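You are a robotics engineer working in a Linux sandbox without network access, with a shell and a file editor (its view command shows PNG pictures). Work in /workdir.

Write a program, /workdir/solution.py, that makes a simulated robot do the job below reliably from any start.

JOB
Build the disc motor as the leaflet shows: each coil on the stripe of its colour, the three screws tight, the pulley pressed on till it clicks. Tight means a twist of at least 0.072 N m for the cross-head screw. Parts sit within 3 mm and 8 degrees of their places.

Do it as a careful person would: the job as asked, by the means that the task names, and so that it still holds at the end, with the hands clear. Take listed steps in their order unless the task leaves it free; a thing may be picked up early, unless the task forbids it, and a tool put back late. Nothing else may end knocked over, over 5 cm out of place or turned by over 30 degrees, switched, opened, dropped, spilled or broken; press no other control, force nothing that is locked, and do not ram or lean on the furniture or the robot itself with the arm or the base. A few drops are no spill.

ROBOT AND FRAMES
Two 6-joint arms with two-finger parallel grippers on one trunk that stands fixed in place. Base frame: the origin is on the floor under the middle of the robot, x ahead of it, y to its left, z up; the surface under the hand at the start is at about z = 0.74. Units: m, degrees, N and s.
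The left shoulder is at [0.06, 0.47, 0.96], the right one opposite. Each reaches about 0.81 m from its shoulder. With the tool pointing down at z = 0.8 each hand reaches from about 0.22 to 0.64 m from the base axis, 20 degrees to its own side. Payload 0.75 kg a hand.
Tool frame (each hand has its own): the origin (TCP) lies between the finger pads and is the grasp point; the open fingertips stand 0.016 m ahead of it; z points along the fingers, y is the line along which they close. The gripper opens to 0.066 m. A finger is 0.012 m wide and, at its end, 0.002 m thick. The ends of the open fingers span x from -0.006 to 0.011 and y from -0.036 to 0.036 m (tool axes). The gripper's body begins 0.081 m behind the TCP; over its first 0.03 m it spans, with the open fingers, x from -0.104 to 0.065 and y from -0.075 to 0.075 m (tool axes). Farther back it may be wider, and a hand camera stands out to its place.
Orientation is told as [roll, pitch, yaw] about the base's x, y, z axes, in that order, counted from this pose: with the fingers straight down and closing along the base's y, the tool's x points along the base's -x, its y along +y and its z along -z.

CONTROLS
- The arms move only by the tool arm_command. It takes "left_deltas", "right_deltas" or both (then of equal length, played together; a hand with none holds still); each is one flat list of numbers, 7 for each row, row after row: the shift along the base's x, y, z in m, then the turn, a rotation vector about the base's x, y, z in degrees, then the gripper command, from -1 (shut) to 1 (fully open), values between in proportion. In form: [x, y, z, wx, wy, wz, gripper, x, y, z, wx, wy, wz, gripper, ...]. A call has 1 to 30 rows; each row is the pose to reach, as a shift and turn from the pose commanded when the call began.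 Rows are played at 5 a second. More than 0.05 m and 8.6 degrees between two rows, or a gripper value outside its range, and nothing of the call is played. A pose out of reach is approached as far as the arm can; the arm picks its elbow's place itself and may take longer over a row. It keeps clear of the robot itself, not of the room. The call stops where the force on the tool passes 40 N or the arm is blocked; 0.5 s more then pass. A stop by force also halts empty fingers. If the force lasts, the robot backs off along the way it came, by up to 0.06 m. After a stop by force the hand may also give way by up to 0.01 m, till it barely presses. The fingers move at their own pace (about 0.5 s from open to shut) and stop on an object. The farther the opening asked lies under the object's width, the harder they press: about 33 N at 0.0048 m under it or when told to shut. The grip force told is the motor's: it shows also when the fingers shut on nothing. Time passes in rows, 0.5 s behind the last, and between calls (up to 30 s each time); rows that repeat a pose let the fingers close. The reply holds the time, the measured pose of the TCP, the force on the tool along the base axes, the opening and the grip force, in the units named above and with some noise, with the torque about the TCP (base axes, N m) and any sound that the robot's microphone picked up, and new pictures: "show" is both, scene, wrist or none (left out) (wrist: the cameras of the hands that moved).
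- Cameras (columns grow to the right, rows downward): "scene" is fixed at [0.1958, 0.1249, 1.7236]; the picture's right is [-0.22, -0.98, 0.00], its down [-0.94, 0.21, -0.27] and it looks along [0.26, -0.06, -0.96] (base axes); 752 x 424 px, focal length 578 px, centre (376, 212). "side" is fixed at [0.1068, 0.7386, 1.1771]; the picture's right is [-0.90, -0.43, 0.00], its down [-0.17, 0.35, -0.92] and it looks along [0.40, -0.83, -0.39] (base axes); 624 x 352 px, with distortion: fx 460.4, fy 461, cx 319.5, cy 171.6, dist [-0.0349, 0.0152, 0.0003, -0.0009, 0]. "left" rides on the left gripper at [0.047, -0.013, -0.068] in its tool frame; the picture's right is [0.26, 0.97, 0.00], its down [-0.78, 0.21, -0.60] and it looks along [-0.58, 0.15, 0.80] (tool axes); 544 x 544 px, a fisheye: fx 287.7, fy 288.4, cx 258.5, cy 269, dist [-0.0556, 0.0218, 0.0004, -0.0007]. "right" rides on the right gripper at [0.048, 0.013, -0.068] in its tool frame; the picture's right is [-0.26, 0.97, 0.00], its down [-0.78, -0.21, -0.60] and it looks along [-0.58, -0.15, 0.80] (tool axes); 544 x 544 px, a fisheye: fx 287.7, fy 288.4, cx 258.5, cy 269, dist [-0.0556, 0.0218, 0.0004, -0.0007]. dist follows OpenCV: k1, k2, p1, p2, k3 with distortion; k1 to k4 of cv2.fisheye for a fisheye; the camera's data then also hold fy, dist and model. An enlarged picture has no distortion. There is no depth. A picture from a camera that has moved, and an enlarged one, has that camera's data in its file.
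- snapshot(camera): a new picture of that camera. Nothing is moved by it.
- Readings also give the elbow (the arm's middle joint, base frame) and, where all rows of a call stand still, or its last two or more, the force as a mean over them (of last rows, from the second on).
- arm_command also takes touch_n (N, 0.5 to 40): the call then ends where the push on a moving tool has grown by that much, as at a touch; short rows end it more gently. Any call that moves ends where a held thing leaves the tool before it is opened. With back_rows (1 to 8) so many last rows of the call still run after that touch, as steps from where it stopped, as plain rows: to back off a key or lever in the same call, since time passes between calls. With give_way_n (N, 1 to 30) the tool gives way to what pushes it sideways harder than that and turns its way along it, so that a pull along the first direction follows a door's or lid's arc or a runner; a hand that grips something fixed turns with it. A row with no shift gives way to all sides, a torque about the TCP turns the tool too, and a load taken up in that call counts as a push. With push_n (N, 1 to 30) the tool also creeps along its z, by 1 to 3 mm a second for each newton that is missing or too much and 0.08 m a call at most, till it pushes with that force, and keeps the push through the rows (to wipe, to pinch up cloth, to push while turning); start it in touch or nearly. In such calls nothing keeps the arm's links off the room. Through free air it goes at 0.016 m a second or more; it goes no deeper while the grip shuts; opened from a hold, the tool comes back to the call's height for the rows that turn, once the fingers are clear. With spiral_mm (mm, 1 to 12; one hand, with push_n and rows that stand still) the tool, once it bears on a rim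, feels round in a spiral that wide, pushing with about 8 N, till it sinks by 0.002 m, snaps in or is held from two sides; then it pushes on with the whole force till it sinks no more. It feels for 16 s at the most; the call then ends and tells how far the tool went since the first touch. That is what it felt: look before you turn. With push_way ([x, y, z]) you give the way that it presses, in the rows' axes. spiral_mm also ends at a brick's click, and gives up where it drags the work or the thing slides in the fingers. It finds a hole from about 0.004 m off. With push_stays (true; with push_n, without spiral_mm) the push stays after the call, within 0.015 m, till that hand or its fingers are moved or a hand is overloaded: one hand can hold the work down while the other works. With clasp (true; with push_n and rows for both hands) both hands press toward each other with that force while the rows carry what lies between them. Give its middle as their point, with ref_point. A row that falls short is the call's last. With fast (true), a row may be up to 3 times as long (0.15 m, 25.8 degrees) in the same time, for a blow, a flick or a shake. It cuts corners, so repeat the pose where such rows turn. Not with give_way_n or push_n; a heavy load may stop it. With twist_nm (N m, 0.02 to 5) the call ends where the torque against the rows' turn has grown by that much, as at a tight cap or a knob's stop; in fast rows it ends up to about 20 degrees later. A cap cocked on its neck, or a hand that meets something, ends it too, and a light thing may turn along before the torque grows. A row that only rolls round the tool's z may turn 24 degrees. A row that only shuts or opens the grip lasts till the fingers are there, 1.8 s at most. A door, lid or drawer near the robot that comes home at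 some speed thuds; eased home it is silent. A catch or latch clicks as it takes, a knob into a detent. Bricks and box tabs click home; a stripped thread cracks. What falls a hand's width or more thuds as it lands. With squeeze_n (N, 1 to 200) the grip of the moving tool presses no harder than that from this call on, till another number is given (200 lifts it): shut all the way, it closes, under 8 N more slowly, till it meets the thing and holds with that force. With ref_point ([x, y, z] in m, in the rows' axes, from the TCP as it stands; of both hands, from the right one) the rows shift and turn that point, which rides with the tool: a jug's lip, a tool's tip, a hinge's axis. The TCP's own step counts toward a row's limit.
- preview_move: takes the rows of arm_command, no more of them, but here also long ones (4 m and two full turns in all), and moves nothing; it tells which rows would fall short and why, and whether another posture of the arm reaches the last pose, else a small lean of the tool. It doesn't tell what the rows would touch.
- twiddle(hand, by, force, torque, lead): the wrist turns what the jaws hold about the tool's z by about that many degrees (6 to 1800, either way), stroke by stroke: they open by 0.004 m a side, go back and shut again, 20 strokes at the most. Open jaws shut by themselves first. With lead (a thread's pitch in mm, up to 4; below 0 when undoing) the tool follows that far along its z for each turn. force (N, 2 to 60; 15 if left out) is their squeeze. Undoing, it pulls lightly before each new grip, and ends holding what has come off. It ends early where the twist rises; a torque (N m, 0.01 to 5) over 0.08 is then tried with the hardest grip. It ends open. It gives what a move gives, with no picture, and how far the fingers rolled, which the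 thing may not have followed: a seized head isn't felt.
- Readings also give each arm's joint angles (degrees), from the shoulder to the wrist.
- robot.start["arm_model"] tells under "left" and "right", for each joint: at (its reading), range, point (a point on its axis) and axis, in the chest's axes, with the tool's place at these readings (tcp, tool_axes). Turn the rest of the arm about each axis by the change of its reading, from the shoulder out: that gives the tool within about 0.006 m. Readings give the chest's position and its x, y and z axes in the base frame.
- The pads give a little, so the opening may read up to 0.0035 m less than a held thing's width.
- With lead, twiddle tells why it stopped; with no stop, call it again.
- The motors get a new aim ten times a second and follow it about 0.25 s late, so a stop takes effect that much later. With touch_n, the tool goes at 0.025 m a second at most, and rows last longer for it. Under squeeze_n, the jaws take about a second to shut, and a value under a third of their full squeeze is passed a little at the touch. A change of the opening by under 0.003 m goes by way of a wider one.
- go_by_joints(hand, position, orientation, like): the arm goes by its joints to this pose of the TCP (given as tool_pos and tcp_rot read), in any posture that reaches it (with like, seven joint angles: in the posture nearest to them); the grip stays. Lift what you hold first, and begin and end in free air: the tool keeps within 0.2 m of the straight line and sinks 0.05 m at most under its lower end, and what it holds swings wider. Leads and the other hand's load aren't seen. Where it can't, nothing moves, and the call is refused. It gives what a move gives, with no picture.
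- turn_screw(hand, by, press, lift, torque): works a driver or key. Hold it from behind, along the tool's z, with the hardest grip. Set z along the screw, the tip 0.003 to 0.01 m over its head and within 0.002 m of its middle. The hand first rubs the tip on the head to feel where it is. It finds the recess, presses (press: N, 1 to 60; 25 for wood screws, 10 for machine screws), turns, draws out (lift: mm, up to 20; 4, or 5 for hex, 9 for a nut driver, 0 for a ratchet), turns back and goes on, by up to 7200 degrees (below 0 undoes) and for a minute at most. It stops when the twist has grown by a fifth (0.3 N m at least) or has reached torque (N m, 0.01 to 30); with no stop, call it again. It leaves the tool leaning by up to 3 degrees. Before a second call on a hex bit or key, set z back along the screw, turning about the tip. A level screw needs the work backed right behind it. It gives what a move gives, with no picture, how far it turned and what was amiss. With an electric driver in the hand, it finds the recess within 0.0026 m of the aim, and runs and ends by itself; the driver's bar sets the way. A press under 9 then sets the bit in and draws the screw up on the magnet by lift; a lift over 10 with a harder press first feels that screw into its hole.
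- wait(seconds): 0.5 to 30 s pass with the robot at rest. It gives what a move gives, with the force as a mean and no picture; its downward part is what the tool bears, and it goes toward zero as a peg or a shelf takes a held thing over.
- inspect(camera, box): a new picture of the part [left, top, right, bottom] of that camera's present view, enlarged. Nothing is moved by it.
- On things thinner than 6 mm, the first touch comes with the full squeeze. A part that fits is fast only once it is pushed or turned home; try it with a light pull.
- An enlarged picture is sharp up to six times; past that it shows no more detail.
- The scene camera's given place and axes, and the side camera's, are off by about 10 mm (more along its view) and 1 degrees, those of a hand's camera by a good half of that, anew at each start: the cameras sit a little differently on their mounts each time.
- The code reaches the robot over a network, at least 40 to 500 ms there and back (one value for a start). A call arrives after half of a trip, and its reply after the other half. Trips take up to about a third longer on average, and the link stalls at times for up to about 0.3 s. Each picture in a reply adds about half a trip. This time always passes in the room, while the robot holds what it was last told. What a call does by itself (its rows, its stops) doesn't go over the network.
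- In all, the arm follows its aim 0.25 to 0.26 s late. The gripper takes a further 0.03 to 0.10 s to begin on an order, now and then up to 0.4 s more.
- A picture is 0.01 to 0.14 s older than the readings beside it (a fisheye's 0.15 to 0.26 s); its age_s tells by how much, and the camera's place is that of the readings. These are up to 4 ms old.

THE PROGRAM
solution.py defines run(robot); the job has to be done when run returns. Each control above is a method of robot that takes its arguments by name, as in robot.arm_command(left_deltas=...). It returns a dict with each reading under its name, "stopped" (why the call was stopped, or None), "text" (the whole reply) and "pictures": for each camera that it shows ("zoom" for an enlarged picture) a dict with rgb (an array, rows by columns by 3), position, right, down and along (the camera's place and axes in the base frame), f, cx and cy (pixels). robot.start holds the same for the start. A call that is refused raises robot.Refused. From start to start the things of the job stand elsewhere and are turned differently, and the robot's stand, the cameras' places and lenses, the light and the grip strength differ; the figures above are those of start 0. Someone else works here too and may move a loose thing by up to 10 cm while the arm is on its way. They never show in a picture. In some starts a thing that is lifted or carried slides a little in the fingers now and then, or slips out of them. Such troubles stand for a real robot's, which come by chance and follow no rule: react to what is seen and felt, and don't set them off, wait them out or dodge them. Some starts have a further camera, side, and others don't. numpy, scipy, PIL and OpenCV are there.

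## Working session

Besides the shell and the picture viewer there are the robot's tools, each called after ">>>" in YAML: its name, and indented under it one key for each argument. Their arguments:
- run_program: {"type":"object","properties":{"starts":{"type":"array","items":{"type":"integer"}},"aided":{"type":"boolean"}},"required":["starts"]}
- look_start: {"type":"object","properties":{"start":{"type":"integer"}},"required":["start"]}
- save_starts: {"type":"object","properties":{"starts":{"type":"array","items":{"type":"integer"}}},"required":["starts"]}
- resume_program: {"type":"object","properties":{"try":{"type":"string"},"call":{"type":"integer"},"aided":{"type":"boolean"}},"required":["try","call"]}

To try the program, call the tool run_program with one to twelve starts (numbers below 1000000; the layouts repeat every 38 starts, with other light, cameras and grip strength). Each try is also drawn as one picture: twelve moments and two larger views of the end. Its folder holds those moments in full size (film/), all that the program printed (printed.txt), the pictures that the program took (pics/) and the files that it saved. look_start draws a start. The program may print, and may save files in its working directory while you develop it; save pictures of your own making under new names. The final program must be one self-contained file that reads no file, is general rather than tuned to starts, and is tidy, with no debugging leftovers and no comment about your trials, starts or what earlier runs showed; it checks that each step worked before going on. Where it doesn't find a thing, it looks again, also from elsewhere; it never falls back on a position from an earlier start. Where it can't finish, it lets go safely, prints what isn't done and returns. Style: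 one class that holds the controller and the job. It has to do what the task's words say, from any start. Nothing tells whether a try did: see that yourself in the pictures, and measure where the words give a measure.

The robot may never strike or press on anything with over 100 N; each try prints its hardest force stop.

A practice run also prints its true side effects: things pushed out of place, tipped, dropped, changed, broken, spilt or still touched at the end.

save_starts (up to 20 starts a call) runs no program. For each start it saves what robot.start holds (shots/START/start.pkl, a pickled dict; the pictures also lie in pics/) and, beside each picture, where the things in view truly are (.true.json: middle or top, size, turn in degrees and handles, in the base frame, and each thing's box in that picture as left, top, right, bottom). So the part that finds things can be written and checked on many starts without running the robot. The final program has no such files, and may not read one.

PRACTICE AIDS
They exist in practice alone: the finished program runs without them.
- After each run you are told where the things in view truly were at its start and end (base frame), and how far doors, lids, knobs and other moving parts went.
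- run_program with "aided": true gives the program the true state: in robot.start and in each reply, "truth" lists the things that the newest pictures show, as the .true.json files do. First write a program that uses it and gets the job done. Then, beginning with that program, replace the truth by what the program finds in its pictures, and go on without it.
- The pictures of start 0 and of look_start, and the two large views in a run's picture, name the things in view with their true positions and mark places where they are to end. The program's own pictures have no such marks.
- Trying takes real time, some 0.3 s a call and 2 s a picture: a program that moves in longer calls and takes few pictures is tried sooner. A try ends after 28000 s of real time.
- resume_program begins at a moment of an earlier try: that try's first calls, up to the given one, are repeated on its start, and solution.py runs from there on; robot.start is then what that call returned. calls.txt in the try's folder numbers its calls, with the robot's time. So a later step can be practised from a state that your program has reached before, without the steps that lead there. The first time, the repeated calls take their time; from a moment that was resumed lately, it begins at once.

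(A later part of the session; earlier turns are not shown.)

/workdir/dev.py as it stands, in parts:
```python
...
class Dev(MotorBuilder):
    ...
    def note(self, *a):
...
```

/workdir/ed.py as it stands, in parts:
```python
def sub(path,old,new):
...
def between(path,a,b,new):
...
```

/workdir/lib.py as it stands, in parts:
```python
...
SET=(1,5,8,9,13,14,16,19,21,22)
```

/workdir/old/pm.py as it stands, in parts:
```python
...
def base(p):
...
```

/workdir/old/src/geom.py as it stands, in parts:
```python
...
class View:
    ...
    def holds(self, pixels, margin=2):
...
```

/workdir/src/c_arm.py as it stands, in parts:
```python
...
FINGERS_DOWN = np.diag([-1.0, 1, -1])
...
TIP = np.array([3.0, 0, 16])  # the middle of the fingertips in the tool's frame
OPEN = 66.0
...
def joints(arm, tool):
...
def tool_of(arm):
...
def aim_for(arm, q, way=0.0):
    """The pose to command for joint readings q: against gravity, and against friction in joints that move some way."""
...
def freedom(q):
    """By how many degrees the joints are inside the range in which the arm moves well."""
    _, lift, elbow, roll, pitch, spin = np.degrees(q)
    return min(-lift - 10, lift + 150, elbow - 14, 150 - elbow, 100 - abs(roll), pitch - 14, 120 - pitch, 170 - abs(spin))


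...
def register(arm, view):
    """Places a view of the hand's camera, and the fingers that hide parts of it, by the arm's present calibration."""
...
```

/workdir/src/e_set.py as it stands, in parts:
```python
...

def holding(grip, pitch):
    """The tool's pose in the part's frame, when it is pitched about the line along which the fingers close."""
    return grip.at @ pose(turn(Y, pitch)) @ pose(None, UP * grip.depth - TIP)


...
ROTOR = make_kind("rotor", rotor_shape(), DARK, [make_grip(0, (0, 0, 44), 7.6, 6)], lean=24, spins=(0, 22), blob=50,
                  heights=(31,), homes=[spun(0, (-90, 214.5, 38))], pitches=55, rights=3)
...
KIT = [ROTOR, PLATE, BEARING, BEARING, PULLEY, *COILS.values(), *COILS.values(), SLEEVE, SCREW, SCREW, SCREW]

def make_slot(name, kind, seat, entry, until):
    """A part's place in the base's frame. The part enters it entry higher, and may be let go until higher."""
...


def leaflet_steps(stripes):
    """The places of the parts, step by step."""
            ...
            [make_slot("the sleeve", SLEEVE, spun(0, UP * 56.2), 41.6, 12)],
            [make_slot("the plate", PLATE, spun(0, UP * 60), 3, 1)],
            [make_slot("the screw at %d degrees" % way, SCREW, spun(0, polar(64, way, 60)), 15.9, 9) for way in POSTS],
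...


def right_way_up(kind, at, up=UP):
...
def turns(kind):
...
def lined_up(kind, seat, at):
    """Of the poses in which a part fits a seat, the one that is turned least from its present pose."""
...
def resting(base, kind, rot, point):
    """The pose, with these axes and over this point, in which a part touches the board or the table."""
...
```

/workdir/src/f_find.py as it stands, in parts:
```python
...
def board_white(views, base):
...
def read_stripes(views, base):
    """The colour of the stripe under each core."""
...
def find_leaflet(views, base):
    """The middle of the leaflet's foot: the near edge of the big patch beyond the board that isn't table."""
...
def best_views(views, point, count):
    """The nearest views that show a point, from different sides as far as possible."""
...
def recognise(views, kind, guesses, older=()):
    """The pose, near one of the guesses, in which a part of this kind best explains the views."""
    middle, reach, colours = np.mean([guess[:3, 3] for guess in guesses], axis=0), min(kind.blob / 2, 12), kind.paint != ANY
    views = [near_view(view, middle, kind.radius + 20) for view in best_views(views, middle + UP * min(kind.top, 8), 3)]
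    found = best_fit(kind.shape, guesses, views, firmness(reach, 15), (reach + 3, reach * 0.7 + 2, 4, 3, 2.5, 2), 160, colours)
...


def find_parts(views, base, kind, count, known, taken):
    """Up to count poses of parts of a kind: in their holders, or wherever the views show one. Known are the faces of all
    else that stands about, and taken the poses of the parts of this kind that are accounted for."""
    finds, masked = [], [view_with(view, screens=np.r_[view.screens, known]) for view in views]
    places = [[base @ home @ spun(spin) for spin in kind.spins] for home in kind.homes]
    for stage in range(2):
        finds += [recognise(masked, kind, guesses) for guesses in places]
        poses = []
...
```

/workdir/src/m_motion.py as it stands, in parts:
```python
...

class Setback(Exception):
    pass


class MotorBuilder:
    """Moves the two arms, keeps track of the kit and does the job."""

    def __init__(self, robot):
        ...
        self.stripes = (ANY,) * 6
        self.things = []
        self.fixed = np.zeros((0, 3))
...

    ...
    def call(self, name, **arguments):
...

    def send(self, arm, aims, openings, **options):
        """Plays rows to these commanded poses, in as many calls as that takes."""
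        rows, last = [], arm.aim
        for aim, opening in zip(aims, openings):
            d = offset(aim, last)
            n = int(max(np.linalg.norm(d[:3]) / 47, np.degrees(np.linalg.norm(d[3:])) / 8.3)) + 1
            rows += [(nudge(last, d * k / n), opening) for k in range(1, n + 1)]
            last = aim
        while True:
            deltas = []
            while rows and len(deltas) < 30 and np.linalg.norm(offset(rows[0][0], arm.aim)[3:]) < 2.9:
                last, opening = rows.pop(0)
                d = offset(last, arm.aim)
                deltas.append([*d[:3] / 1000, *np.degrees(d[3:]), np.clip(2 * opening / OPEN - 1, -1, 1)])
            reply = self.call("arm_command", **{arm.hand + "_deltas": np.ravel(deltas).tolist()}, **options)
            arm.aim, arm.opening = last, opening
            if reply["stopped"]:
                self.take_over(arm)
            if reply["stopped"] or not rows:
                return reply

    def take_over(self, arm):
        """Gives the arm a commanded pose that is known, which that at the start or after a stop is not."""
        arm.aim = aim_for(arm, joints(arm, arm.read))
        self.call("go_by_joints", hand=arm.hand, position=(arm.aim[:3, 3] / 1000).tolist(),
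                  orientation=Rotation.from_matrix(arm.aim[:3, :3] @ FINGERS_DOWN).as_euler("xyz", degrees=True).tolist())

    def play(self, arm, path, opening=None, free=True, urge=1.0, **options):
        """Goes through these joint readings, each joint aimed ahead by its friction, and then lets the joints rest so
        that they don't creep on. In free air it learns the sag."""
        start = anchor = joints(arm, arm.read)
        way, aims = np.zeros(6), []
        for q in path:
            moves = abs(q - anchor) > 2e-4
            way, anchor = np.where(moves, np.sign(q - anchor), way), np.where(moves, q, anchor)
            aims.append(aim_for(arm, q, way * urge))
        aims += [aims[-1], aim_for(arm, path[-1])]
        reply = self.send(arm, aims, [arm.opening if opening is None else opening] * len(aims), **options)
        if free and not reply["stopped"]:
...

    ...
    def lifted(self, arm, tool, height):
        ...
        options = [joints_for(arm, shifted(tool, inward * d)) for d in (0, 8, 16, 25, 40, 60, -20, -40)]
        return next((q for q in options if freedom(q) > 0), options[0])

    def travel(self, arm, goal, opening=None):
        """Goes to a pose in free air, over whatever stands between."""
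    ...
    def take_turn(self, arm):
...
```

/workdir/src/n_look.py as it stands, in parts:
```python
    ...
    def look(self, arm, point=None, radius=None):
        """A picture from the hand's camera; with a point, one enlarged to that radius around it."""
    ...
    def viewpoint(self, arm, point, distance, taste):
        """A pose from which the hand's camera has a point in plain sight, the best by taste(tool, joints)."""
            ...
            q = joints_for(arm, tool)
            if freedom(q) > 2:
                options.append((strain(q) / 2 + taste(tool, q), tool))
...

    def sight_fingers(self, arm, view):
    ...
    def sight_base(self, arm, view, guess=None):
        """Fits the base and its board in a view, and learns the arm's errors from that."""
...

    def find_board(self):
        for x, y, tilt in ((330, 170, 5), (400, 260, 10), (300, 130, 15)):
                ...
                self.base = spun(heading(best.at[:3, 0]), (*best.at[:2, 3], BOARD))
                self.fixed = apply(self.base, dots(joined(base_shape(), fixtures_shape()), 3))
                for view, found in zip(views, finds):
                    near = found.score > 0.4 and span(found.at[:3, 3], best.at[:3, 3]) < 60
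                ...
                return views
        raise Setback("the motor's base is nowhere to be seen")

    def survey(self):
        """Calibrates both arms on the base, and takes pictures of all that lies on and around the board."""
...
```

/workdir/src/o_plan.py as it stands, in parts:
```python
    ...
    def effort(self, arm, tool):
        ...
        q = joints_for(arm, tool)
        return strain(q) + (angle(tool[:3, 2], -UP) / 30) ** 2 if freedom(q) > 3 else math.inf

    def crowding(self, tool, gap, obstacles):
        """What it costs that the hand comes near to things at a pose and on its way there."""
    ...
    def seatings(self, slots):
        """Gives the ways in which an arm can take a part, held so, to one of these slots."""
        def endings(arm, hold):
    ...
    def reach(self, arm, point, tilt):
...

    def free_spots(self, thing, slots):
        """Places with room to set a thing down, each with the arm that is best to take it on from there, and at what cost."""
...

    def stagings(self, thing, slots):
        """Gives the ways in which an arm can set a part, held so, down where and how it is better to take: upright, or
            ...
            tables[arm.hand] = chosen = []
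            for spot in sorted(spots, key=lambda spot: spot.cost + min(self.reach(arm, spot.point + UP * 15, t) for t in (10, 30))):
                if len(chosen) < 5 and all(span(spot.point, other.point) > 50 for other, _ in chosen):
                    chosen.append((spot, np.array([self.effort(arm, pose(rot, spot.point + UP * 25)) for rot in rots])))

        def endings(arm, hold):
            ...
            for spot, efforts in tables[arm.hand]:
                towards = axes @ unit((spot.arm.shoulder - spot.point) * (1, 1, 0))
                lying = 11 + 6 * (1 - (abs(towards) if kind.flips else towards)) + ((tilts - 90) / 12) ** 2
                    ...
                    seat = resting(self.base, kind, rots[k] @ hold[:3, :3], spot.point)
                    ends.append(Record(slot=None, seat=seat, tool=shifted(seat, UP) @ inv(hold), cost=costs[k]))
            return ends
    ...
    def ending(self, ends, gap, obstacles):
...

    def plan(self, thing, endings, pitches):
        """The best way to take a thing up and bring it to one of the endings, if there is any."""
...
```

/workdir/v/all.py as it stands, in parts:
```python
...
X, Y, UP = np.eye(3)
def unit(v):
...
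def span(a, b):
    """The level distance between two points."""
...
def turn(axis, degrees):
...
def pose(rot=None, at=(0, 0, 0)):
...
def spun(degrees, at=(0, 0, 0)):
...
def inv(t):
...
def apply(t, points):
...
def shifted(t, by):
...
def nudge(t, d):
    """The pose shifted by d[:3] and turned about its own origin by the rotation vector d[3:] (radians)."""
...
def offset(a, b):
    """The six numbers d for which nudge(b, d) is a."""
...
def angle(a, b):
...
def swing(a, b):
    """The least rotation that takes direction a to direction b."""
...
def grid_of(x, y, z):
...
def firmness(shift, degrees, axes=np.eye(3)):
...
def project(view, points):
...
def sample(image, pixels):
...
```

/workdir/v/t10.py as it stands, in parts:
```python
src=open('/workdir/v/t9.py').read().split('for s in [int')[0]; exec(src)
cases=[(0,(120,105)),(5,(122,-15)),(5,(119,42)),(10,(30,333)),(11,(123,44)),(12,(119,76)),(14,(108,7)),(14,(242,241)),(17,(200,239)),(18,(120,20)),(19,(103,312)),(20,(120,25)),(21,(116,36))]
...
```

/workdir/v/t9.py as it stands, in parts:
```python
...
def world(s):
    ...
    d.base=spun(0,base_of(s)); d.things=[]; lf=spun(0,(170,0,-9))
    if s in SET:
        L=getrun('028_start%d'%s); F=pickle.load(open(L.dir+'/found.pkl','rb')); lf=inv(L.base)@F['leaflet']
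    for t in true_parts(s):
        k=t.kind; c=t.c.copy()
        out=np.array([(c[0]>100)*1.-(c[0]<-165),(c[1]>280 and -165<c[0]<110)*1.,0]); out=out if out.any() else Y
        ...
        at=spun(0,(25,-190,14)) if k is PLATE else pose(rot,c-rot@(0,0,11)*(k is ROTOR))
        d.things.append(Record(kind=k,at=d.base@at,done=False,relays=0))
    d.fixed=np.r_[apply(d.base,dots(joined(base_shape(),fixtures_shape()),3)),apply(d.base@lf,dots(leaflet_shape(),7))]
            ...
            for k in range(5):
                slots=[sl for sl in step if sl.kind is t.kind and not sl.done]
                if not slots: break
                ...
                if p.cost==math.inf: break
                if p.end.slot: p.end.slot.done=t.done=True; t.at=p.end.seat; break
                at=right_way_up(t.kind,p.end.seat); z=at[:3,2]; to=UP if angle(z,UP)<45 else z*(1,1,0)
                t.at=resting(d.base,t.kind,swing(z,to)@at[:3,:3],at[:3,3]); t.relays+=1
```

```bash
cd /workdir && cp -r src old/src_ctx5 && cat > /tmp/e1.py <<'EOF'
exec(open('/workdir/ed.py').read())
# arm limits
sub('src/c_arm.py',"return min(-lift - 10, lift + 150, elbow - 14, 150 - elbow, 100 - abs(roll), pitch - 14, 120 - pitch, 170 - abs(spin))",
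 "return min(-lift - 10, lift + 150, elbow - 14, 147 - elbow, 97 - abs(roll), pitch - 10, 117 - pitch, 167 - abs(spin))")
sub('src/o_plan.py',"if freedom(q) > 3 else","if freedom(q) > 0 else")
sub('src/n_look.py',"if freedom(q) > 2:","if freedom(q) > 5:")
# set
sub('src/e_set.py','''def holding(grip, pitch):
    """The tool's pose in the part's frame, when it is pitched about the line along which the fingers close."""
    return grip.at @ pose(turn(Y, pitch)) @ pose(None, UP * grip.depth - TIP)''',
'''def holding(grip, pitch, slant=0):
    """The tool's pose in the part's frame, pitched about the line along which the fingers close. The part comes round
    from a slant of that line as they shut."""
    return grip.at @ pose(turn(X, slant) @ turn(Y, pitch)) @ pose(None, UP * grip.depth - TIP)''')
between('src/e_set.py','def make_slot','def leaflet_steps','''def make_slot(name, kind, seat, entry, until, hover=12):
    """A part's place in the base's frame. The part enters it entry higher, is brought to hover over that, and may be let
    go until higher than its place."""
    return Record(name=name, kind=kind, seat=seat, entry=entry, until=until, hover=hover, thing=None, fast=False)


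''')
sub('src/e_set.py','spun(0, UP * 60), 3, 1)]','spun(0, UP * 60), 3, 1, 33)]')
s=open('/workdir/src/e_set.py').read().rstrip()+'''


def settled(base, kind, at):
    """The pose that a part falls into when it is let go on the ground: upright, or on its side."""
    at = right_way_up(kind, at)
    axis = at[:3, 2]
    return resting(base, kind, swing(axis, UP if angle(axis, UP) < 45 else axis * (1, 1, 0)) @ at[:3, :3], at[:3, 3])


def misfit(kind, at, seat):
    """How high a part is over its seat, how far beside it, and by how many degrees it is turned from it."""
    d = offset(at, lined_up(kind, seat, at))
    return d[2], math.hypot(d[0], d[1]), math.degrees(np.linalg.norm(d[3:]))


'''
open('/workdir/src/e_set.py','w').write(s)
# finder
sub('src/f_find.py',"for view in best_views(views, middle + UP * min(kind.top, 8), 3)]","for view in views]")
sub('src/f_find.py',"finds += [recognise(masked, kind, guesses) for guesses in places]",
 "finds += [recognise(best_views(masked, guesses[0][:3, 3] + UP * min(kind.top, 8), 3), kind, guesses) for guesses in places]")
s=open('/workdir/src/f_find.py').read().rstrip()+'''


def measure(kind, at, view):
    """Fits a part finely in a close view, and stands it upright where it nearly is."""
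    found = fit(kind.shape, at, [view], firmness(3, 5), (2, 1), 300)
    if angle(found.at[:3, 2], UP) < 6:
        upright = pose(swing(found.at[:3, 2], UP) @ found.at[:3, :3], found.at[:3, 3])
        again = fit(kind.shape, upright, [view], firmness(2, (0.3, 0.3, 10)), (1.5, 1), 300)
        if again.score > found.score - 0.05:
            return again.at
    return found.at


def cross_angle(view, at):
    """By how many degrees, of 90, the cross in a screw's head is turned in the room."""
    points = np.array([ring(radius, 9.2, 48) for radius in (1.6, 2.0, 2.4)]) @ swing(UP, at[:3, 2]).T + at[:3, 3]
    shade = np.log(sample(view.rgb, project(view, points)).mean((0, 2)) + 5)
    return -np.angle(np.fft.fft(shade)[4], deg=True) / 4


'''
open('/workdir/src/f_find.py','w').write(s)
# motion
between('src/m_motion.py','class Setback','class MotorBuilder','')
between('src/m_motion.py','        self.things = []','    # ----','''        self.steps = leaflet_steps((RED, YELLOW, BLUE) * 2)
        self.things = [Record(kind=kind, at=None, last=None, views=[], relays=0, fitted=False) for kind in KIT]
        self.furniture, self.fixed = np.zeros((0, 3, 3)), np.zeros((0, 3))
        self.misses, self.searches = [], 0

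''')
between('src/m_motion.py','    def send(','    def play(','''    def send(self, arm, aims, openings, **options):
        """Plays rows to these commanded poses, in as many calls as that takes, and minds what the hand holds."""
        rows, last = [], arm.aim
        for aim, opening in zip(aims, openings):
            d = offset(aim, last)
            rolls = np.linalg.norm(d[:3]) < 1e-3 and np.linalg.norm(np.cross(d[3:], last[:3, 2])) < 1e-5
            n = int(max(np.linalg.norm(d[:3]) / 47, np.degrees(np.linalg.norm(d[3:])) / (23.6 if rolls else 8.3))) + 1
            rows += [(nudge(last, d * k / n), opening) for k in range(1, n + 1)]
            last = aim
        while True:
            deltas = []
            while rows and len(deltas) < 30 and np.linalg.norm(offset(rows[0][0], arm.aim)[3:]) < 2.7:
                last, opening = rows.pop(0)
                d = offset(last, arm.aim)
                deltas.append([*d[:3] / 1000, *np.degrees(d[3:]), np.clip(2 * opening / OPEN - 1, -1, 1)])
            reply = self.call("arm_command", **{arm.hand + "_deltas": np.ravel(deltas).tolist()}, **options)
            arm.aim, arm.opening = last, opening
            if reply["stopped"]:
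                self.take_over(arm)
            if arm.held and arm.gap < 2.5:
                thing, arm.held = arm.held, None
                self.lose(thing, tool_of(arm))
                raise RuntimeError("the %s slipped out of the fingers" % thing.kind.name)
            if reply["stopped"] or not rows:
                return reply

    def take_over(self, arm):
        """Gives the arm a commanded pose that is known, which that at the start or after a stop is not."""
        arm.aim = aim_for(arm, joints(arm, arm.read))
        try:
            self.call("go_by_joints", hand=arm.hand, position=(arm.aim[:3, 3] / 1000).tolist(),
                      orientation=Rotation.from_matrix(arm.aim[:3, :3] @ FINGERS_DOWN).as_euler("xyz", degrees=True).tolist())
        except self.robot.Refused:
            arm.aim = arm.read

''')
sub('src/m_motion.py','''        that they don't creep on. In free air it learns the sag."""
        start = anchor = joints(arm, arm.read)
        way, aims = np.zeros(6), []
''','''        that they don't creep on. A new opening is taken first. In free air it learns the sag."""
        start = anchor = joints(arm, arm.read)
        opening = arm.opening if opening is None else opening
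        way, aims = np.zeros(6), [arm.aim] * (opening != arm.opening)
''')
sub('src/m_motion.py',"[arm.opening if opening is None else opening] * len(aims)","[opening] * len(aims)")
sub('src/m_motion.py',"raise Setback(","raise RuntimeError(")
sub('src/m_motion.py',"if freedom(q) > 0), options[0])","if freedom(q) > -2), options[0])")
sub('src/n_look.py',"raise Setback(","raise RuntimeError(")
sub('src/n_look.py',"                self.fixed = apply(self.base, dots(joined(base_shape(), fixtures_shape()), 3))\n",
 "                self.furnish(placed(joined(base_shape(), fixtures_shape()), self.base), 3)\n")
sub('src/n_look.py','    def find_board(self):','''    def furnish(self, shape, step):
        """Takes note of something that stays where it is."""
        self.furniture, self.fixed = np.r_[self.furniture, shape.faces], np.r_[self.fixed, dots(shape, step)]

    def find_board(self):''')
between('src/n_look.py','    def survey(self):',None,'''    def glance(self, arm, point, distance, spin=None, opening=OPEN):
        """Goes to take a picture of the place round a point, from above and with the wrist spun so if it can."""
        def taste(tool, q):
            spun_off = angle(tool[:3, 0], -X) / 40 if spin is None else (np.degrees(q[5]) - spin) / 25
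            return (angle(tool[:3, 2], -UP) / 25) ** 2 + spun_off ** 2
        tool = self.viewpoint(arm, point, distance, taste)
        if tool is None:
            return []
        self.take_turn(arm)
        self.travel(arm, tool, opening)
        return [self.look(arm)]

    def rounds(self, arm):
        """The points that an arm looks at to see its half of the table."""
        side = np.sign(arm.shoulder[1])
        return [self.base[:3, 3] + (x, side * y, 0) for x, y in ((110, 90), (-120, 90), (-120, 280), (110, 280))]

    def survey(self):
        """Calibrates both arms on the base, and takes pictures of all that lies on and around the board."""
        for arm in self.arms:
            self.take_over(arm)
        views = self.find_board()
        for arm in self.arms[::-1]:
            stops = [(self.base[:3, 3], 210, spin, opening) for spin, opening in ((-100, 30), (20, 10), (110, OPEN))]
            for k, stop in enumerate(stops + [(point, 270) for point in self.rounds(arm)]):
                for view in self.glance(arm, *stop):
                    if k < len(stops):
                        self.sight_fingers(arm, view)
                    self.sight_base(arm, view)
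                    views.append(view)
            own = [register(arm, view) for view in views if view.arm is arm]
            arm.white = board_white(own, self.base)
            for view in own:
                self.sight_base(arm, register(arm, view))
        return [register(view.arm, view) for view in views]

    def take_stock(self, views):
        """Reads the stripes, and finds the leaflet and the parts."""
        self.stripes = read_stripes(views, self.base)
        self.steps = leaflet_steps(self.stripes)
        leaflet = find_leaflet(views, self.base)
        if leaflet is not None:
            self.furnish(placed(leaflet_shape(), leaflet), 7)
        for thing in self.things:
            self.locate(thing.kind, views)

    def known_faces(self, without=None):
        parts = [apply(t.at, t.kind.shape.faces) for t in self.things if t.at is not None and t is not without]
        return np.concatenate([self.furniture] + parts)

    def locate(self, kind, views, doubted=()):
        """Finds missing parts of a kind in these views, but not at the doubted poses; tells if there were any."""
        missing = [t for t in self.things if t.kind is kind and t.at is None]
        taken = [t.at for t in self.things if t.kind is kind and t.at is not None] + list(doubted)
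        poses = find_parts(views, self.base, kind, len(missing), self.known_faces(), taken) if missing else []
        for thing, at in zip(missing, poses):
            thing.at, thing.views = at, best_views(views, at[:3, 3], 4)
            self.note('found', kind.name, (inv(self.base) @ at)[:3, 3].round(), at[:3, 2])
        return bool(poses)

    def lose(self, thing, near):
        thing.at, thing.last = None, near[:3, 3]

    def search(self, thing):
        """Looks for a part round the place where it was last, and then all over the table, from other sides each time."""
        self.searches += 1
        views, turned = [], (0, 70, -70)[self.searches % 3]
        doubted = [at for at in self.misses if sum(span(at[:3, 3], other[:3, 3]) < 10 for other in self.misses) > 1]
        tours = [[(arm, point, turned) for point in self.rounds(arm)] for arm in self.arms]
        if thing.last is not None:
            arm, point = min(self.arms, key=lambda arm: span(arm.shoulder, thing.last)), np.r_[thing.last[:2], BOARD]
            tours.insert(0, [(arm, point, turned / 2 + spin) for spin in (-70, 70)])
        for tour in tours:
            for arm, point, spin in tour:
                views += self.glance(arm, point, 270, spin)
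            if self.locate(thing.kind, views, doubted):
                return
        self.misses = []
        raise RuntimeError("a %s is nowhere to be seen" % thing.kind.name)

''')
# planner
between('src/o_plan.py','    def free_spots(','    def stagings(','''    def free_spots(self, thing, seat, arm):
        """Places with room to set a thing down, and what it costs for this arm to take it on from there to a seat."""
        kind, obstacles = thing.kind, self.obstacles([thing])
        points = apply(self.base, grid_of(np.arange(-145, 100, 20), np.arange(-380, 400, 20), 0)).reshape(-1, 3)
        points[:, 2] = ground(self.base, points)
        foot = 20 if kind is ROTOR else kind.radius
        room = np.minimum(*(cKDTree(some[:, :2]).query(points[:, :2])[0] - size
                            for some, size in ((obstacles, foot), (obstacles[obstacles[:, 2] > BOARD + 15], kind.radius))))
        free = (room > 14) & (abs(off_board(self.base, points)) > foot + 8)
        seated = {tilt: self.reach(arm, seat + UP * kind.top, tilt) for tilt in (5, 15, 25, 35)}
        spots = [Record(point=point, cost=min(self.reach(arm, point + UP * kind.top * 1.5, tilt) / 2 + min(cost, 12)
                                              for tilt, cost in seated.items()) + (max(0, 40 - spare) / 15) ** 2)
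                 for point, spare in zip(points[free], room[free])]
        return [spot for spot in spots if spot.cost < 30 and span(spot.point, thing.at[:3, 3]) > 30]

''')
between('src/o_plan.py','    def stagings(','        rots = ','''    def stagings(self, thing, slots, taker):
        """Gives the ways in which an arm can set a part, held so, down where and how the taker can go on with it: upright,
        or lying with its top towards the taker."""
        kind, tables = thing.kind, {}
        spots = self.free_spots(thing, apply(self.base, slots[0].seat[:3, 3]), taker)
''')
sub('src/o_plan.py',"unit((spot.arm.shoulder - spot.point)","unit((taker.shoulder - spot.point)")
sub('src/o_plan.py',"self.reach(arm, spot.point + UP * 15, t) for t","self.reach(arm, spot.point + UP * kind.top * 1.5, t) for t")
sub('src/o_plan.py',"pose(rot, spot.point + UP * 25))","pose(rot, spot.point + UP * (kind.top + 15)))")
sub('src/o_plan.py',"tool=shifted(seat, UP) @ inv(hold), cost=costs[k]))","tool=shifted(seat, UP) @ inv(hold), cost=costs[k], onward=spot.cost))")
between('src/o_plan.py','    def plan(',None,'''    def plan(self, thing, endings, pitches, slants=(0,), without=None):
        """The best way to take a thing up and bring it to one of the endings, if there is any."""
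        kind, obstacles, options = thing.kind, self.obstacles([thing, without]), []
        for arm, grip, pitch in product(self.arms, kind.grips, range(-pitches, pitches + 1, 5)):
            tools = [thing.at @ spun(way) @ holding(grip, pitch, slant) for way in turns(kind) for slant in slants]
            takes = [Record(cost=effort / 2 + (14 - play) / 8, tool=tool, opening=grip.width + play + slants[0] / 5)
                     for tool, effort in ((tool, self.effort(arm, tool)) for tool in tools) if effort < 40 for play in (14, 8)]
            if takes:
                hold = right_way_up(kind, inv(holding(grip, pitch)), -UP)
                ends = endings(arm, hold)
                least = min(take.cost for take in takes) + min([end.cost for end in ends] + [math.inf])
                options.append(Record(cost=least + min(abs(pitch) / 40, 1.6) ** 2 + grip.cost, least=least, arm=arm, grip=grip,
                                      hold=hold, takes=takes, ends=ends, endings=endings, thing=thing))

        def extra(option):
            option.take = cheapest(option.takes, lambda take: self.crowding(take.tool, take.opening, obstacles), 14)
            if option.take.cost == math.inf:
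                return math.inf
            option.end = self.ending(option.ends, option.grip.width, obstacles)
            return option.take.cost + option.end.cost - option.least
        return cheapest(options, extra, 150)

    def relay(self, thing, slots, taker, slants):
        """The best way to bring a thing to a free spot, with the cost of the way on from there."""
        kind = thing.kind
        plan = self.plan(thing, self.stagings(thing, slots, taker), 120 if kind.lies else kind.pitches, slants)
        if plan.cost < math.inf:
            there = Record(kind=kind, at=settled(self.base, kind, plan.end.seat))
            onward = self.plan(there, self.seatings(slots), kind.pitches, without=thing).cost
            plan.cost += min(onward, 25 + plan.end.onward) - plan.end.onward + 6 * thing.relays + 20 * (kind.rights < 10)
        return plan

    def best_plan(self, thing, slots):
        """Straight to its slot where that is easy, else by way of a free spot; with a slanted grip if nothing else will do."""
        for slants in ((0,), (14, -14), (26, -26)):
            plan = self.plan(thing, self.seatings(slots), thing.kind.pitches, slants)
            if plan.cost > 7:
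                plan = min([plan] + [self.relay(thing, slots, arm, slants) for arm in self.arms], key=lambda plan: plan.cost)
            if plan.cost < math.inf:
                break
        return plan

''')
sub('v/t9.py',"if not sl.done","if not sl.done") if 0 else 0
s=open('/workdir/v/t9.py').read().replace('not sl.done','not sl.thing').replace('p.end.slot.done=t.done=True','p.end.slot.thing=t; t.done=True')
s=s.replace("""                at=right_way_up(t.kind,p.end.seat); z=at[:3,2]; to=UP if angle(z,UP)<45 else z*(1,1,0)
                t.at=resting(d.base,t.kind,swing(z,to)@at[:3,:3],at[:3,3]); t.relays+=1""","                t.at=settled(d.base,t.kind,p.end.seat); t.relays+=1")
s=s.replace("        d.things.append(","""        if s in SET:
            f=min([inv(L.base)@a for n,a in F['things'] if n==k.name],key=lambda a:span(a[:3,3],at[:3,3]))
            if abs(angle(f[:3,2],UP)-t.tilt)<10: at=f
        d.things.append(""")
open('/workdir/v/t9.py','w').write(s)
EOF
python3 /tmp/e1.py && (timeout 570 python3 v/t9.py 12 0 1 2 3 4 5 6 7 8 9 10 11 12 > v/o1.txt 2>&1 &) ; sleep 3; timeout 560 python3 v/t9.py 12 13 14 15 16 17 18 19 20 21 22 23 24 25 > v/o2.txt 2>&1; sleep 10; cat v/o1.txt v/o2.txt | cut -c1-175 | sed 's/ coil//g; s/degrees//'
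```

```text
===== 0 [480. -70.]
red [ 70. 383.   0.] t0: l cost 3.8 (take 0.0 tilt 0 elb 62; end 3.1 tilt 0 elb 65) pitch 0 w24 -> [-85. 160.   9.] t0 1.9s
yellow [ 12. 214.   9.] t0: l cost 2.1 (take 0.0 tilt 4 elb 57; end 3.3 tilt 9 elb 55) pitch 4 w24 -> [-85.  80.  10.] t4 1.9s
red [120. 105.   6.] t26: l cost 9.6 (take 3.4 tilt 38 elb 29; end 5.7 tilt 45 elb 55) pitch 64 w24 -> [-85.  80.  13.] t19 1.7s
yellow [119. -37.   6.] t28: r cost 5.7 (take 1.5 tilt 32 elb 40; end 2.1 tilt 35 elb 59) pitch 50 w26 -> [  75. -260.   12.] t14 1.6s
sleeve [ 26. 299.   0.] t90: l cost 6.8 (take 1.7 tilt 40 elb 81; end 2.9 tilt 35 elb 64) pitch 50 w18 -> [-145.  180.    9.] t14 3.2s
===== 1 [ 480. -170.]
red [119.  63.   6.] t30: r cost 5.5 (take 2.4 tilt 34 elb 39; end 1.3 tilt 34 elb 53) pitch 49 w26 -> [  35. -380.    3.] t14 1.6s
yellow [ 49. 378.   1.] t0: l cost 1.8 (take 0.1 tilt 0 elb 54; end 1.7 tilt 0 elb 72) pitch 0 w24 -> [-145.  240.    9.] t0 1.6s
blue [120. 182.   6.] t23: l cost 9.8 (take 2.4 tilt 40 elb 34; end 3.9 tilt 40 elb 59) pitch 59 w28 -> [-145.  240.   13.] t19 1.3s
red [ 33. 274.  11.] t0: l cost 2.8 (take 0.5 tilt 14 elb 47; end 1.8 tilt 9 elb 83) pitch 14 w24 -> [-145.  240.   10.] t4 1.6s
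yellow [134. 264.   6.] t90: l cost 34.8 (take 2.6 tilt 39 elb 34; end 16.6 tilt 39 elb 42) pitch 130 w28 -> [-85.  80.  14.] t90 2.0s
yellow [-85.  80.  14.] t90: r cost 15.3 (take 4.3 tilt 35 elb 97; end 1.6 tilt 39 elb 56) pitch 54 w28 -> [  35. -380.    3.] t14 4.5s
===== 2 [ 480. -170.]
yellow [ 98. 319.   0.] t0: l cost 3.1 (take 0.3 tilt 19 elb 52; end 2.4 tilt 24 elb 55) pitch 19 w24 -> [-25. 160.  10.] t4 1.6s
blue [-37. 379.   0.] t0: l cost 2.5 (take 0.1 tilt 9 elb 86; end 2.7 tilt 19 elb 48) pitch 9 w24 -> [-25. 160.  11.] t9 1.8s
red [ 18. 299.   0.] t0: l cost 1.0 (take 0.2 tilt 14 elb 58; end 2.4 tilt 14 elb 52) pitch 14 w24 -> [-85. 160.   9.] t0 1.9s
yellow [140. 237.   0.] t0: l cost 5.6 (take 1.6 tilt 35 elb 37; end 2.6 tilt 25 elb 54) pitch 34 w28 -> [-25. 160.  11.] t9 1.3s
===== 3 [ 480. -120.]
red [117. 316.   0.] t0: l cost 2.1 (take 0.4 tilt 19 elb 51; end 3.5 tilt 19 elb 53) pitch 19 w26 -> [-85.  80.   9.] t0 1.9s
blue [ 62. 295.   6.] t26: l cost 5.1 (take 0.3 tilt 20 elb 64; end 2.5 tilt 9 elb 54) pitch 9 w26 -> [-45. 160.   9.] t0 1.6s
===== 4 [480. -70.]
red [ 10. 284.   9.] t0: l cost 1.7 (take 0.1 tilt 4 elb 68; end 3.9 tilt 9 elb 55) pitch 4 w24 -> [-85.  80.  10.] t4 2.0s
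yellow [-12. 113.   9.] t0: l cost 2.6 (take 0.5 tilt 14 elb 53; end 3.3 tilt 9 elb 55) pitch 14 w24 -> [-85.  80.  10.] t4 2.7s
blue [106. 120.   9.] t0: l cost 4.0 (take 1.3 tilt 29 elb 38; end 4.4 tilt 19 elb 67) pitch 29 w26 -> [-85.  80.  11.] t9 1.8s
yellow [108. 191.   9.] t0: l cost 2.3 (take 0.5 tilt 25 elb 50; end 3.6 tilt 19 elb 68) pitch 25 w26 -> [-85.  80.  10.] t4 1.5s
blue [ 85. 316.   0.] t0: l cost 2.3 (take 0.1 tilt 4 elb 54; end 4.1 tilt 9 elb 55) pitch 4 w24 -> [-85.  80.  10.] t4 1.6s
===== 5 [ 530. -120.]
red [ 26. 282.  11.] t4: l cost 5.9 (take 0.2 tilt 13 elb 54; end 2.9 tilt 9 elb 52) pitch 9 w26 -> [-85. 160.   9.] t0 1.8s
yellow [121. -15.   7.] t30: r cost 13.1 (take 8.1 tilt 30 elb 25; end 2.0 tilt 30 elb 59) pitch 50 w28 -> [  75. -260.   13.] t19 1.6s
red [116. 288.   7.] t26: l cost 10.8 (take 1.3 tilt 32 elb 41; end 3.9 tilt 25 elb 68) pitch 45 w26 -> [-85. 160.  13.] t19 1.4s
yellow [120.  42.   5.] t24 NO PLAN
sleeve [  7. 166.   6.] t7: l cost 5.5 (take 4.0 tilt 16 elb 31; end 1.1 tilt 9 elb 72) pitch 10 w18 -> [-145.  180.    7.] t0 6.6s
===== 6 [ 480. -170.]
yellow [120. 284.   5.] t30: l cost 7.8 (take 1.9 tilt 23 elb 30; end 4.0 tilt 30 elb 61) pitch 54 w26 -> [-45. 180.  13.] t24 1.6s
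red [-56. 338.   0.] t0: l cost 3.2 (take 0.1 tilt 9 elb 86; end 2.4 tilt 14 elb 52) pitch 9 w24 -> [-45. 180.  10.] t4 2.1s
yellow [ 99. 241.   9.] t0: l cost 4.4 (take 1.0 tilt 29 elb 45; end 2.5 tilt 19 elb 58) pitch 29 w24 -> [-45. 180.  11.] t9 1.6s
blue [118. 134.   6.] t28: r cost 8.7 (take 2.1 tilt 33 elb 32; end 2.3 tilt 40 elb 57) pitch 59 w28 -> [  35. -380.    4.] t19 2.0s
===== 7 [ 480. -170.]
red [ 76. 318.   0.] t0: l cost 0.9 (take 0.3 tilt 14 elb 51; end 3.1 tilt 9 elb 61) pitch 14 w26 -> [-145.  160.   10.] t4 2.0s
yellow [-11. 314.   0.] t0: l cost 0.2 (take 0.0 tilt 4 elb 66; end 3.1 tilt 4 elb 54) pitch 4 w24 -> [-145.  160.    9.] t0 1.7s
===== 8 [480. -70.]
red [135. -51.   4.] t91: r cost 45.5 (take 4.2 tilt 15 elb 24; end 12.2 tilt 14 elb 53) pitch 105 w28 -> [  55. -380.    5.] t90 2.4s
red [  55. -380.    5.] t90: r cost 13.7 (take 0.3 tilt 14 elb 93; end 8.4 tilt 50 elb 68) pitch 75 w28 -> [-145.  -40.   14.] t25 1.8s
yellow [119. 125.   6.] t26: l cost 8.2 (take 2.3 tilt 33 elb 33; end 4.1 tilt 45 elb 58) pitch 59 w24 -> [-145.  180.   12.] t14 1.5s
red [117. 324.   2.] t1: l cost 4.2 (take 0.2 tilt 11 elb 50; end 2.1 tilt 9 elb 92) pitch 9 w24 -> [-145.  180.    9.] t0 1.9s
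yellow [173. 253.   0.] t1: l cost 6.8 (take 1.5 tilt 26 elb 35; end 2.5 tilt 14 elb 93) pitch 24 w24 -> [-145.  180.   11.] t9 1.4s
blue [ 49. 229.  10.] t1: l cost 6.6 (take 0.6 tilt 1 elb 41; end 2.0 tilt 0 elb 82) pitch 0 w26 -> [-145.  180.    9.] t0 1.9s
===== 9 [480.  30.]
===== 10 [ 480. -170.]
red [-54. 307.   0.] t0: l cost 0.1 (take 0.0 tilt 4 elb 73; end 2.3 tilt 4 elb 54) pitch 4 w24 -> [-145.  160.    9.] t0 1.6s
red [125.  61.   4.] t21: r cost 5.7 (take 2.4 tilt 26 elb 34; end 0.8 tilt 30 elb 55) pitch 40 w28 -> [  35. -380.    2.] t9 2.1s
rotor [ 30. 333.  22.] t0: l cost 23.9 (take 0.0 tilt 4 elb 56; end 3.8 tilt 4 elb 94) pitch 4 w8 -> [-145.  320.   22.] t0 1.6s
===== 11 [480. -70.]
red [ 10. 218.   9.] t0: l cost 3.8 (take 0.0 tilt 4 elb 59; end 2.5 tilt 4 elb 87) pitch 4 w24 -> [-145.  180.    9.] t0 2.0s
yellow [ 70. 207.   9.] t0: l cost 5.3 (take 1.4 tilt 19 elb 59; end 2.9 tilt 9 elb 91) pitch 19 w24 -> [-145.  180.   11.] t9 2.4s
red [103. 317.   0.] t0: l cost 9.4 (take 0.3 tilt 9 elb 48; end 3.0 tilt 9 elb 92) pitch 9 w24 -> [-145.  180.    9.] t0 2.0s
red [-145.  180.    9.] t0: r cost 8.7 (take 1.3 tilt 25 elb 37; end 0.5 tilt 14 elb 79) pitch 24 w26 -> [  75. -260.   11.] t9 2.0s
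yellow [146. 285.   0.] t0: l cost 7.4 (take 0.6 tilt 19 elb 45; end 2.9 tilt 9 elb 91) pitch 19 w24 -> [-145.  180.   11.] t9 2.1s
blue [119. -51.   6.] t27: r cost 6.2 (take 1.2 tilt 20 elb 36; end 2.5 tilt 24 elb 69) pitch 45 w26 -> [  75. -120.   13.] t19 1.5s
sleeve [-180. -173.    0.] t90: r cost 7.3 (take 2.9 tilt 35 elb 129; end 2.3 tilt 35 elb 59) pitch 54 w18 -> [  75. -260.    9.] t20 10.8s
screw [123.  44.   1.] t0: l cost 14.5 (take 10.5 tilt 46 elb 31; end 3.0 tilt 39 elb 61) pitch 46 w9 -> screw at 120  t0 30.6s
===== 12 [480. -70.]
yellow [-56. 313.   0.] t0: l cost 2.0 (take 0.0 tilt 4 elb 93; end 3.3 tilt 9 elb 55) pitch 4 w24 -> [-85.  80.  10.] t4 2.1s
blue [119.  76.   6.] t37: l cost 15.9 (take 6.9 tilt 46 elb 32; end 7.0 tilt 45 elb 55) pitch 70 w28 -> [-85.  80.  14.] t24 1.8s
red [113. 347.   0.] t0: l cost 3.1 (take 0.1 tilt 9 elb 55; end 3.8 tilt 9 elb 55) pitch 9 w24 -> [-85.  80.   9.] t0 1.9s
yellow [-139.  310.    0.] t0: l cost 3.1 (take 0.1 tilt 4 elb 109; end 3.4 tilt 9 elb 55) pitch 4 w24 -> [-85.  80.  10.] t4 1.9s
blue [ 62. 316.   0.] t0: l cost 2.3 (take 0.0 tilt 4 elb 59; end 4.1 tilt 9 elb 55) pitch 4 w24 -> [-85.  80.  10.] t4 1.6s
===== 13 [480. -70.]
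red [ 72. 216.  11.] t1: l cost 1.9 (take 0.2 tilt 16 elb 55; end 3.9 tilt 9 elb 55) pitch 14 w24 -> [-85.  80.  10.] t4 2.2s
yellow [-35. 304.   0.] t0: l cost 2.8 (take 0.8 tilt 4 elb 87; end 3.3 tilt 9 elb 55) pitch 4 w24 -> [-85.  80.  10.] t4 2.9s
yellow [ 97. 281.   9.] t0: l cost 3.8 (take 0.2 tilt 9 elb 51; end 1.7 tilt 9 elb 92) pitch 9 w24 -> [-145.  180.    9.] t0 1.7s
===== 14 [480. -70.]
red [ 92. 182.  11.] t0: l cost 2.6 (take 0.6 tilt 20 elb 46; end 3.9 tilt 14 elb 61) pitch 20 w26 -> [-85.  80.  10.] t4 2.0s
yellow [108.   7.  10.] t0: r cost 8.6 (take 5.2 tilt 34 elb 26; end 1.1 tilt 19 elb 67) pitch 34 w28 -> [  75. -120.   12.] t14 2.2s
red [-100.  319.    2.] t1: l cost 3.0 (take 0.0 tilt 5 elb 102; end 3.9 tilt 9 elb 55) pitch 4 w24 -> [-85.  80.  10.] t4 2.0s
yellow [241. 241.   2.] t2: l cost 11.3 (take 5.8 tilt 52 elb 35; end 4.9 tilt 30 elb 69) pitch 50 w28 -> [-85.  80.  13.] t19 1.3s
blue [ 23. 264.  10.] t2: l cost 2.3 (take 0.0 tilt 5 elb 66; end 4.1 tilt 9 elb 55) pitch 4 w24 -> [-85.  80.  10.] t4 1.6s
===== 15 [480. -70.]
red [128. 217.   0.] t0: l cost 11.3 (take 0.9 tilt 25 elb 43; end 3.2 tilt 14 elb 72) pitch 24 w26 -> [ 95. 380.   2.] t9 2.1s
yellow [  1. 155.   9.] t0: l cost 2.1 (take 0.1 tilt 9 elb 54; end 3.3 tilt 9 elb 55) pitch 9 w24 -> [-85.  80.   9.] t0 2.9s
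red [ 78. 315.   0.] t0: l cost 1.6 (take 0.0 tilt 4 elb 57; end 3.3 tilt 9 elb 55) pitch 4 w24 -> [-85.  80.  10.] t4 1.6s
yellow [ 11. 356.   0.] t0: l cost 4.7 (take 0.0 tilt 0 elb 77; end 3.1 tilt 0 elb 65) pitch 0 w24 -> [-85. 160.   9.] t0 1.8s
blue [106.  75.   9.] t0: l cost 9.6 (take 2.4 tilt 39 elb 36; end 4.0 tilt 25 elb 57) pitch 39 w28 -> [-85. 160.  12.] t14 1.8s
===== 16 [ 430. -170.]
red [ 73. 335.   2.] t0: l cost 1.1 (take 0.1 tilt 9 elb 66; end 2.0 tilt 14 elb 53) pitch 10 w24 -> [-25. 160.  10.] t4 1.8s
red [109. 230.  11.] t0: l cost 2.7 (take 1.3 tilt 25 elb 38; end 8.5 tilt 19 elb 60) pitch 25 w24 -> [-25. 160.  10.] t4 1.6s
yellow [ -0. 339.   2.] t0: l cost 1.3 (take 0.1 tilt 5 elb 75; end 2.1 tilt 14 elb 54) pitch 4 w24 -> [-25. 160.  11.] t9 1.5s
blue [131. 151.   3.] t91: r cost 41.3 (take 2.8 tilt 39 elb 40; end 11.9 tilt 34 elb 52) pitch 128 w24 -> [  35. -380.    5.] t95 3.1s
blue [  35. -380.    4.] t90: r cost 12.2 (take 0.3 tilt 10 elb 104; end 3.3 tilt 50 elb 55) pitch 80 w24 -> [  75. -260.   14.] t29 1.8s
===== 17 [480. -70.]
red [-107.  315.    0.] t0: l cost 3.7 (take 0.0 tilt 0 elb 100; end 1.6 tilt 0 elb 82) pitch 0 w24 -> [-145.  180.    9.] t0 2.0s
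blue [200. 239.   0.] t0: l cost 5.7 (take 3.9 tilt 37 elb 39; end 7.6 tilt 29 elb 53) pitch 37 w24 -> [-145.  -40.   10.] t4 3.5s
red [ 42. 110.   9.] t0: l cost 8.9 (take 0.7 tilt 19 elb 43; end 2.3 tilt 9 elb 91) pitch 19 w24 -> [-145.  180.   11.] t9 1.9s
yellow [109. 337.   0.] t0: l cost 3.7 (take 0.2 tilt 4 elb 48; end 1.6 tilt 4 elb 87) pitch 4 w24 -> [-145.  180.    9.] t0 1.8s
blue [ 29. 235.   9.] t0: l cost 3.9 (take 0.0 tilt 4 elb 58; end 1.6 tilt 4 elb 87) pitch 4 w24 -> [-145.  180.    9.] t0 1.7s
===== 18 [480. -70.]
yellow [ -2. 293.   6.] t32: l cost 1.5 (take 0.4 tilt 18 elb 87; end 3.3 tilt 9 elb 55) pitch 14 w26 -> [-85.  80.  10.] t4 2.0s
blue [180. 316.   0.] t0: l cost 3.4 (take 1.2 tilt 25 elb 38; end 4.2 tilt 19 elb 68) pitch 24 w24 -> [-85.  80.  10.] t4 1.8s
red [-10. 131.   9.] t0: l cost 5.8 (take 0.9 tilt 4 elb 37; end 3.8 tilt 4 elb 62) pitch 4 w24 -> [-45. 160.   9.] t0 3.0s
yellow [ 77. 311.   4.] t90: l cost 7.3 (take 2.1 tilt 45 elb 66; end 4.6 tilt 29 elb 55) pitch 45 w26 -> [-85.  80.  12.] t14 1.6s
blue [120.  20.   6.] t27: r cost 16.3 (take 10.2 tilt 43 elb 30; end 3.3 tilt 29 elb 72) pitch 56 w24 -> [  75. -120.   14.] t24 3.7s
===== 19 [ 480. -120.]
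red [ -1. 158.  10.] t1: l cost 2.9 (take 0.3 tilt 16 elb 50; end 2.4 tilt 9 elb 64) pitch 14 w26 -> [-85. 160.  10.] t4 2.6s
yellow [ 88. 211.  10.] t0: l cost 3.0 (take 1.0 tilt 24 elb 41; end 2.6 tilt 14 elb 70) pitch 24 w26 -> [-85. 160.  11.] t9 1.6s
yellow [103. 311.   5.] t97: l cost 14.3 (take 6.5 tilt 39 elb 41; end 3.0 tilt 40 elb 56) pitch 60 w28 -> [-145.  180.   13.] t19 2.8s
blue [ 26. 245.  10.] t0: l cost 2.9 (take 0.2 tilt 10 elb 52; end 0.9 tilt 9 elb 80) pitch 9 w26 -> [-145.  180.    9.] t0 2.1s
sleeve [-183.   76.    0.] t89: r cost 5.2 (take 1.9 tilt 39 elb 88; end 1.7 tilt 35 elb 59) pitch 49 w18 -> [  55. -380.   -0.] t14 5.5s
===== 20 [480. -70.]
red [ 87. 324.   0.] t0: l cost 1.8 (take 0.2 tilt 4 elb 50; end 3.9 tilt 9 elb 55) pitch 4 w24 -> [-85.  80.  10.] t4 2.1s
blue [107.  82.   9.] t0: l cost 7.5 (take 1.9 tilt 39 elb 38; end 4.8 tilt 25 elb 70) pitch 39 w28 -> [-85.  80.  12.] t14 2.4s
red [-181.  213.    5.] t24: r cost 5.1 (take 2.1 tilt 39 elb 39; end 1.1 tilt 14 elb 79) pitch 19 w24 -> [  75. -260.   10.] t4 2.5s
yellow [-72. 310.   0.] t0: l cost 1.3 (take 0.0 tilt 4 elb 95; end 3.4 tilt 9 elb 55) pitch 4 w26 -> [-85.  80.  10.] t4 1.8s
blue [135. 188.   4.] t90: l cost 43.8 (take 1.4 tilt 30 elb 42; end 15.1 tilt 24 elb 55) pitch 120 w24 -> [-85.  80.  14.] t95 1.6s
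blue [-85.  80.  13.] t90: r cost 11.8 (take 1.4 tilt 30 elb 76; end 8.2 tilt 44 elb 58) pitch 59 w24 -> [-145.  -40.   12.] t14 2.5s
sleeve [120.  25.   1.] t38 NO PLAN
===== 21 [ 480. -120.]
red [106. 197.  11.] t0: l cost 4.5 (take 1.0 tilt 29 elb 44; end 2.7 tilt 19 elb 75) pitch 30 w26 -> [-85. 160.  11.] t9 1.5s
yellow [ -1. 211.  11.] t0: l cost 1.5 (take 0.1 tilt 9 elb 55; end 2.3 tilt 9 elb 64) pitch 9 w26 -> [-85. 160.   9.] t0 2.0s
yellow [136. -79.   6.] t87: r cost 43.5 (take 3.0 tilt 17 elb 30; end 11.4 tilt 14 elb 53) pitch 105 w28 -> [  55. -320.    5.] t90 2.0s
yellow [  55. -320.    5.] t90: r cost 13.6 (take 0.3 tilt 14 elb 93; end 3.1 tilt 45 elb 55) pitch 75 w28 -> [  -5. -380.    6.] t29 1.7s
blue [ 45. 346.   2.] t0: l cost 1.8 (take 0.0 tilt 0 elb 59; end 0.8 tilt 0 elb 69) pitch 0 w24 -> [-145.  180.    9.] t0 1.5s
pulley [116.  36.   6.] t30: r cost 7.9 (take 6.0 tilt 18 elb 22; end 0.9 tilt 29 elb 58) pitch 46 w32 -> [ -25. -140.   11.] t9 19.2s
===== 22 [ 480. -220.]
yellow [ 72. 318.   2.] t0: l cost 3.8 (take 0.7 tilt 20 elb 44; end 1.9 tilt 9 elb 89) pitch 19 w26 -> [-145.  320.    2.] t9 1.4s
blue [118.  25.   9.] t45: r cost 5.8 (take 2.2 tilt 9 elb 28; end 1.6 tilt 39 elb 57) pitch 54 w24 -> [  35. -320.    3.] t14 1.8s
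yellow [123. 289.   3.] t2: l cost 7.3 (take 3.5 tilt 37 elb 30; end 2.2 tilt 25 elb 55) pitch 34 w24 -> [-145.  320.    2.] t9 1.5s
blue [-71. 311.   1.] t0: l cost 3.2 (take 0.2 tilt 10 elb 74; end 1.6 tilt 4 elb 84) pitch 9 w24 -> [-145.  320.    1.] t4 1.9s
screw [-181. -104.   -5.] t85: r cost 48.2 (take 0.4 tilt 4 elb 122; end 23.3 tilt 0 elb 64) pitch 89 w9 -> [-145.  180.    5.] t90 10.8s
screw [-145.  180.    5.] t90: r cost 13.1 (take 3.7 tilt 30 elb 37; end 6.2 tilt 59 elb 66) pitch 59 w9 -> screw at 120  t0 10.4s
===== 23 [ 480. -170.]
red [ 57. 308.   4.] t90: l cost 4.8 (take 2.1 tilt 45 elb 64; end 2.6 tilt 29 elb 62) pitch 45 w24 -> [-145.  180.   12.] t14 1.5s
yellow [ 14. 318.   0.] t0: l cost 0.3 (take 0.0 tilt 4 elb 58; end 1.4 tilt 4 elb 61) pitch 4 w24 -> [-145.  180.    9.] t0 1.5s
yellow [ 96. 159.   9.] t0: r cost 4.7 (take 1.7 tilt 35 elb 36; end 0.8 tilt 19 elb 80) pitch 34 w28 -> [  95. -380.    3.] t14 1.3s
blue [179. 296.   0.] t0: l cost 4.9 (take 1.9 tilt 39 elb 39; end 2.5 tilt 19 elb 77) pitch 39 w26 -> [-145.  180.   13.] t19 1.3s
===== 24 [ 480. -170.]
red [ 83. 335.   0.] t0: l cost 1.8 (take 0.3 tilt 19 elb 58; end 4.1 tilt 29 elb 47) pitch 19 w24 -> [-85.  80.  11.] t9 2.3s
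yellow [119. 280.   6.] t27: l cost 5.4 (take 1.5 tilt 24 elb 34; end 4.2 tilt 29 elb 46) pitch 45 w26 -> [-85.  80.  12.] t14 2.2s
red [-100.  312.    0.] t0: l cost 5.4 (take 0.0 tilt 0 elb 80; end 4.0 tilt 0 elb 90) pitch 0 w24 -> [-145.  320.    0.] t0 2.2s
yellow [119. 117.   6.] t27: r cost 6.1 (take 1.9 tilt 30 elb 32; end 1.9 tilt 40 elb 57) pitch 54 w26 -> [  35. -380.    3.] t14 1.5s
blue [ -1. 294.   6.] t29: l cost 11.0 (take 0.5 tilt 24 elb 61; end 3.8 tilt 4 elb 86) pitch 9 w24 -> [-145.  320.    1.] t4 1.8s
blue [-145.  320.    0.] t0: l cost 8.4 (take 0.1 tilt 9 elb 99; end 4.5 tilt 25 elb 42) pitch 9 w24 -> [-85.  80.  12.] t14 3.2s
===== 25 [480. -70.]
red [ 95. 199.   9.] t0: l cost 10.8 (take 0.6 tilt 19 elb 46; end 3.0 tilt 14 elb 72) pitch 19 w26 -> [ 95. 380.   1.] t4 2.4s
yellow [120. 317.   0.] t0: l cost 2.5 (take 0.3 tilt 14 elb 50; end 3.3 tilt 9 elb 55) pitch 14 w24 -> [-85.  80.  10.] t4 1.9s
red [106.  22.   9.] t0: r cost 5.3 (take 4.4 tilt 25 elb 25; end 0.4 tilt 19 elb 56) pitch 25 w24 -> [  35. -320.    1.] t4 2.0s
blue [ -7. 260.   9.] t0: l cost 6.7 (take 0.0 tilt 0 elb 68; end 3.1 tilt 0 elb 65) pitch 0 w26 -> [-85. 160.   9.] t0 2.0s
sleeve [-186.  174.    0.] t90: l cost 7.0 (take 1.2 tilt 35 elb 63; end 3.2 tilt 39 elb 61) pitch 125 w18 -> [-145.  180.    9.] t14 5.7s
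```

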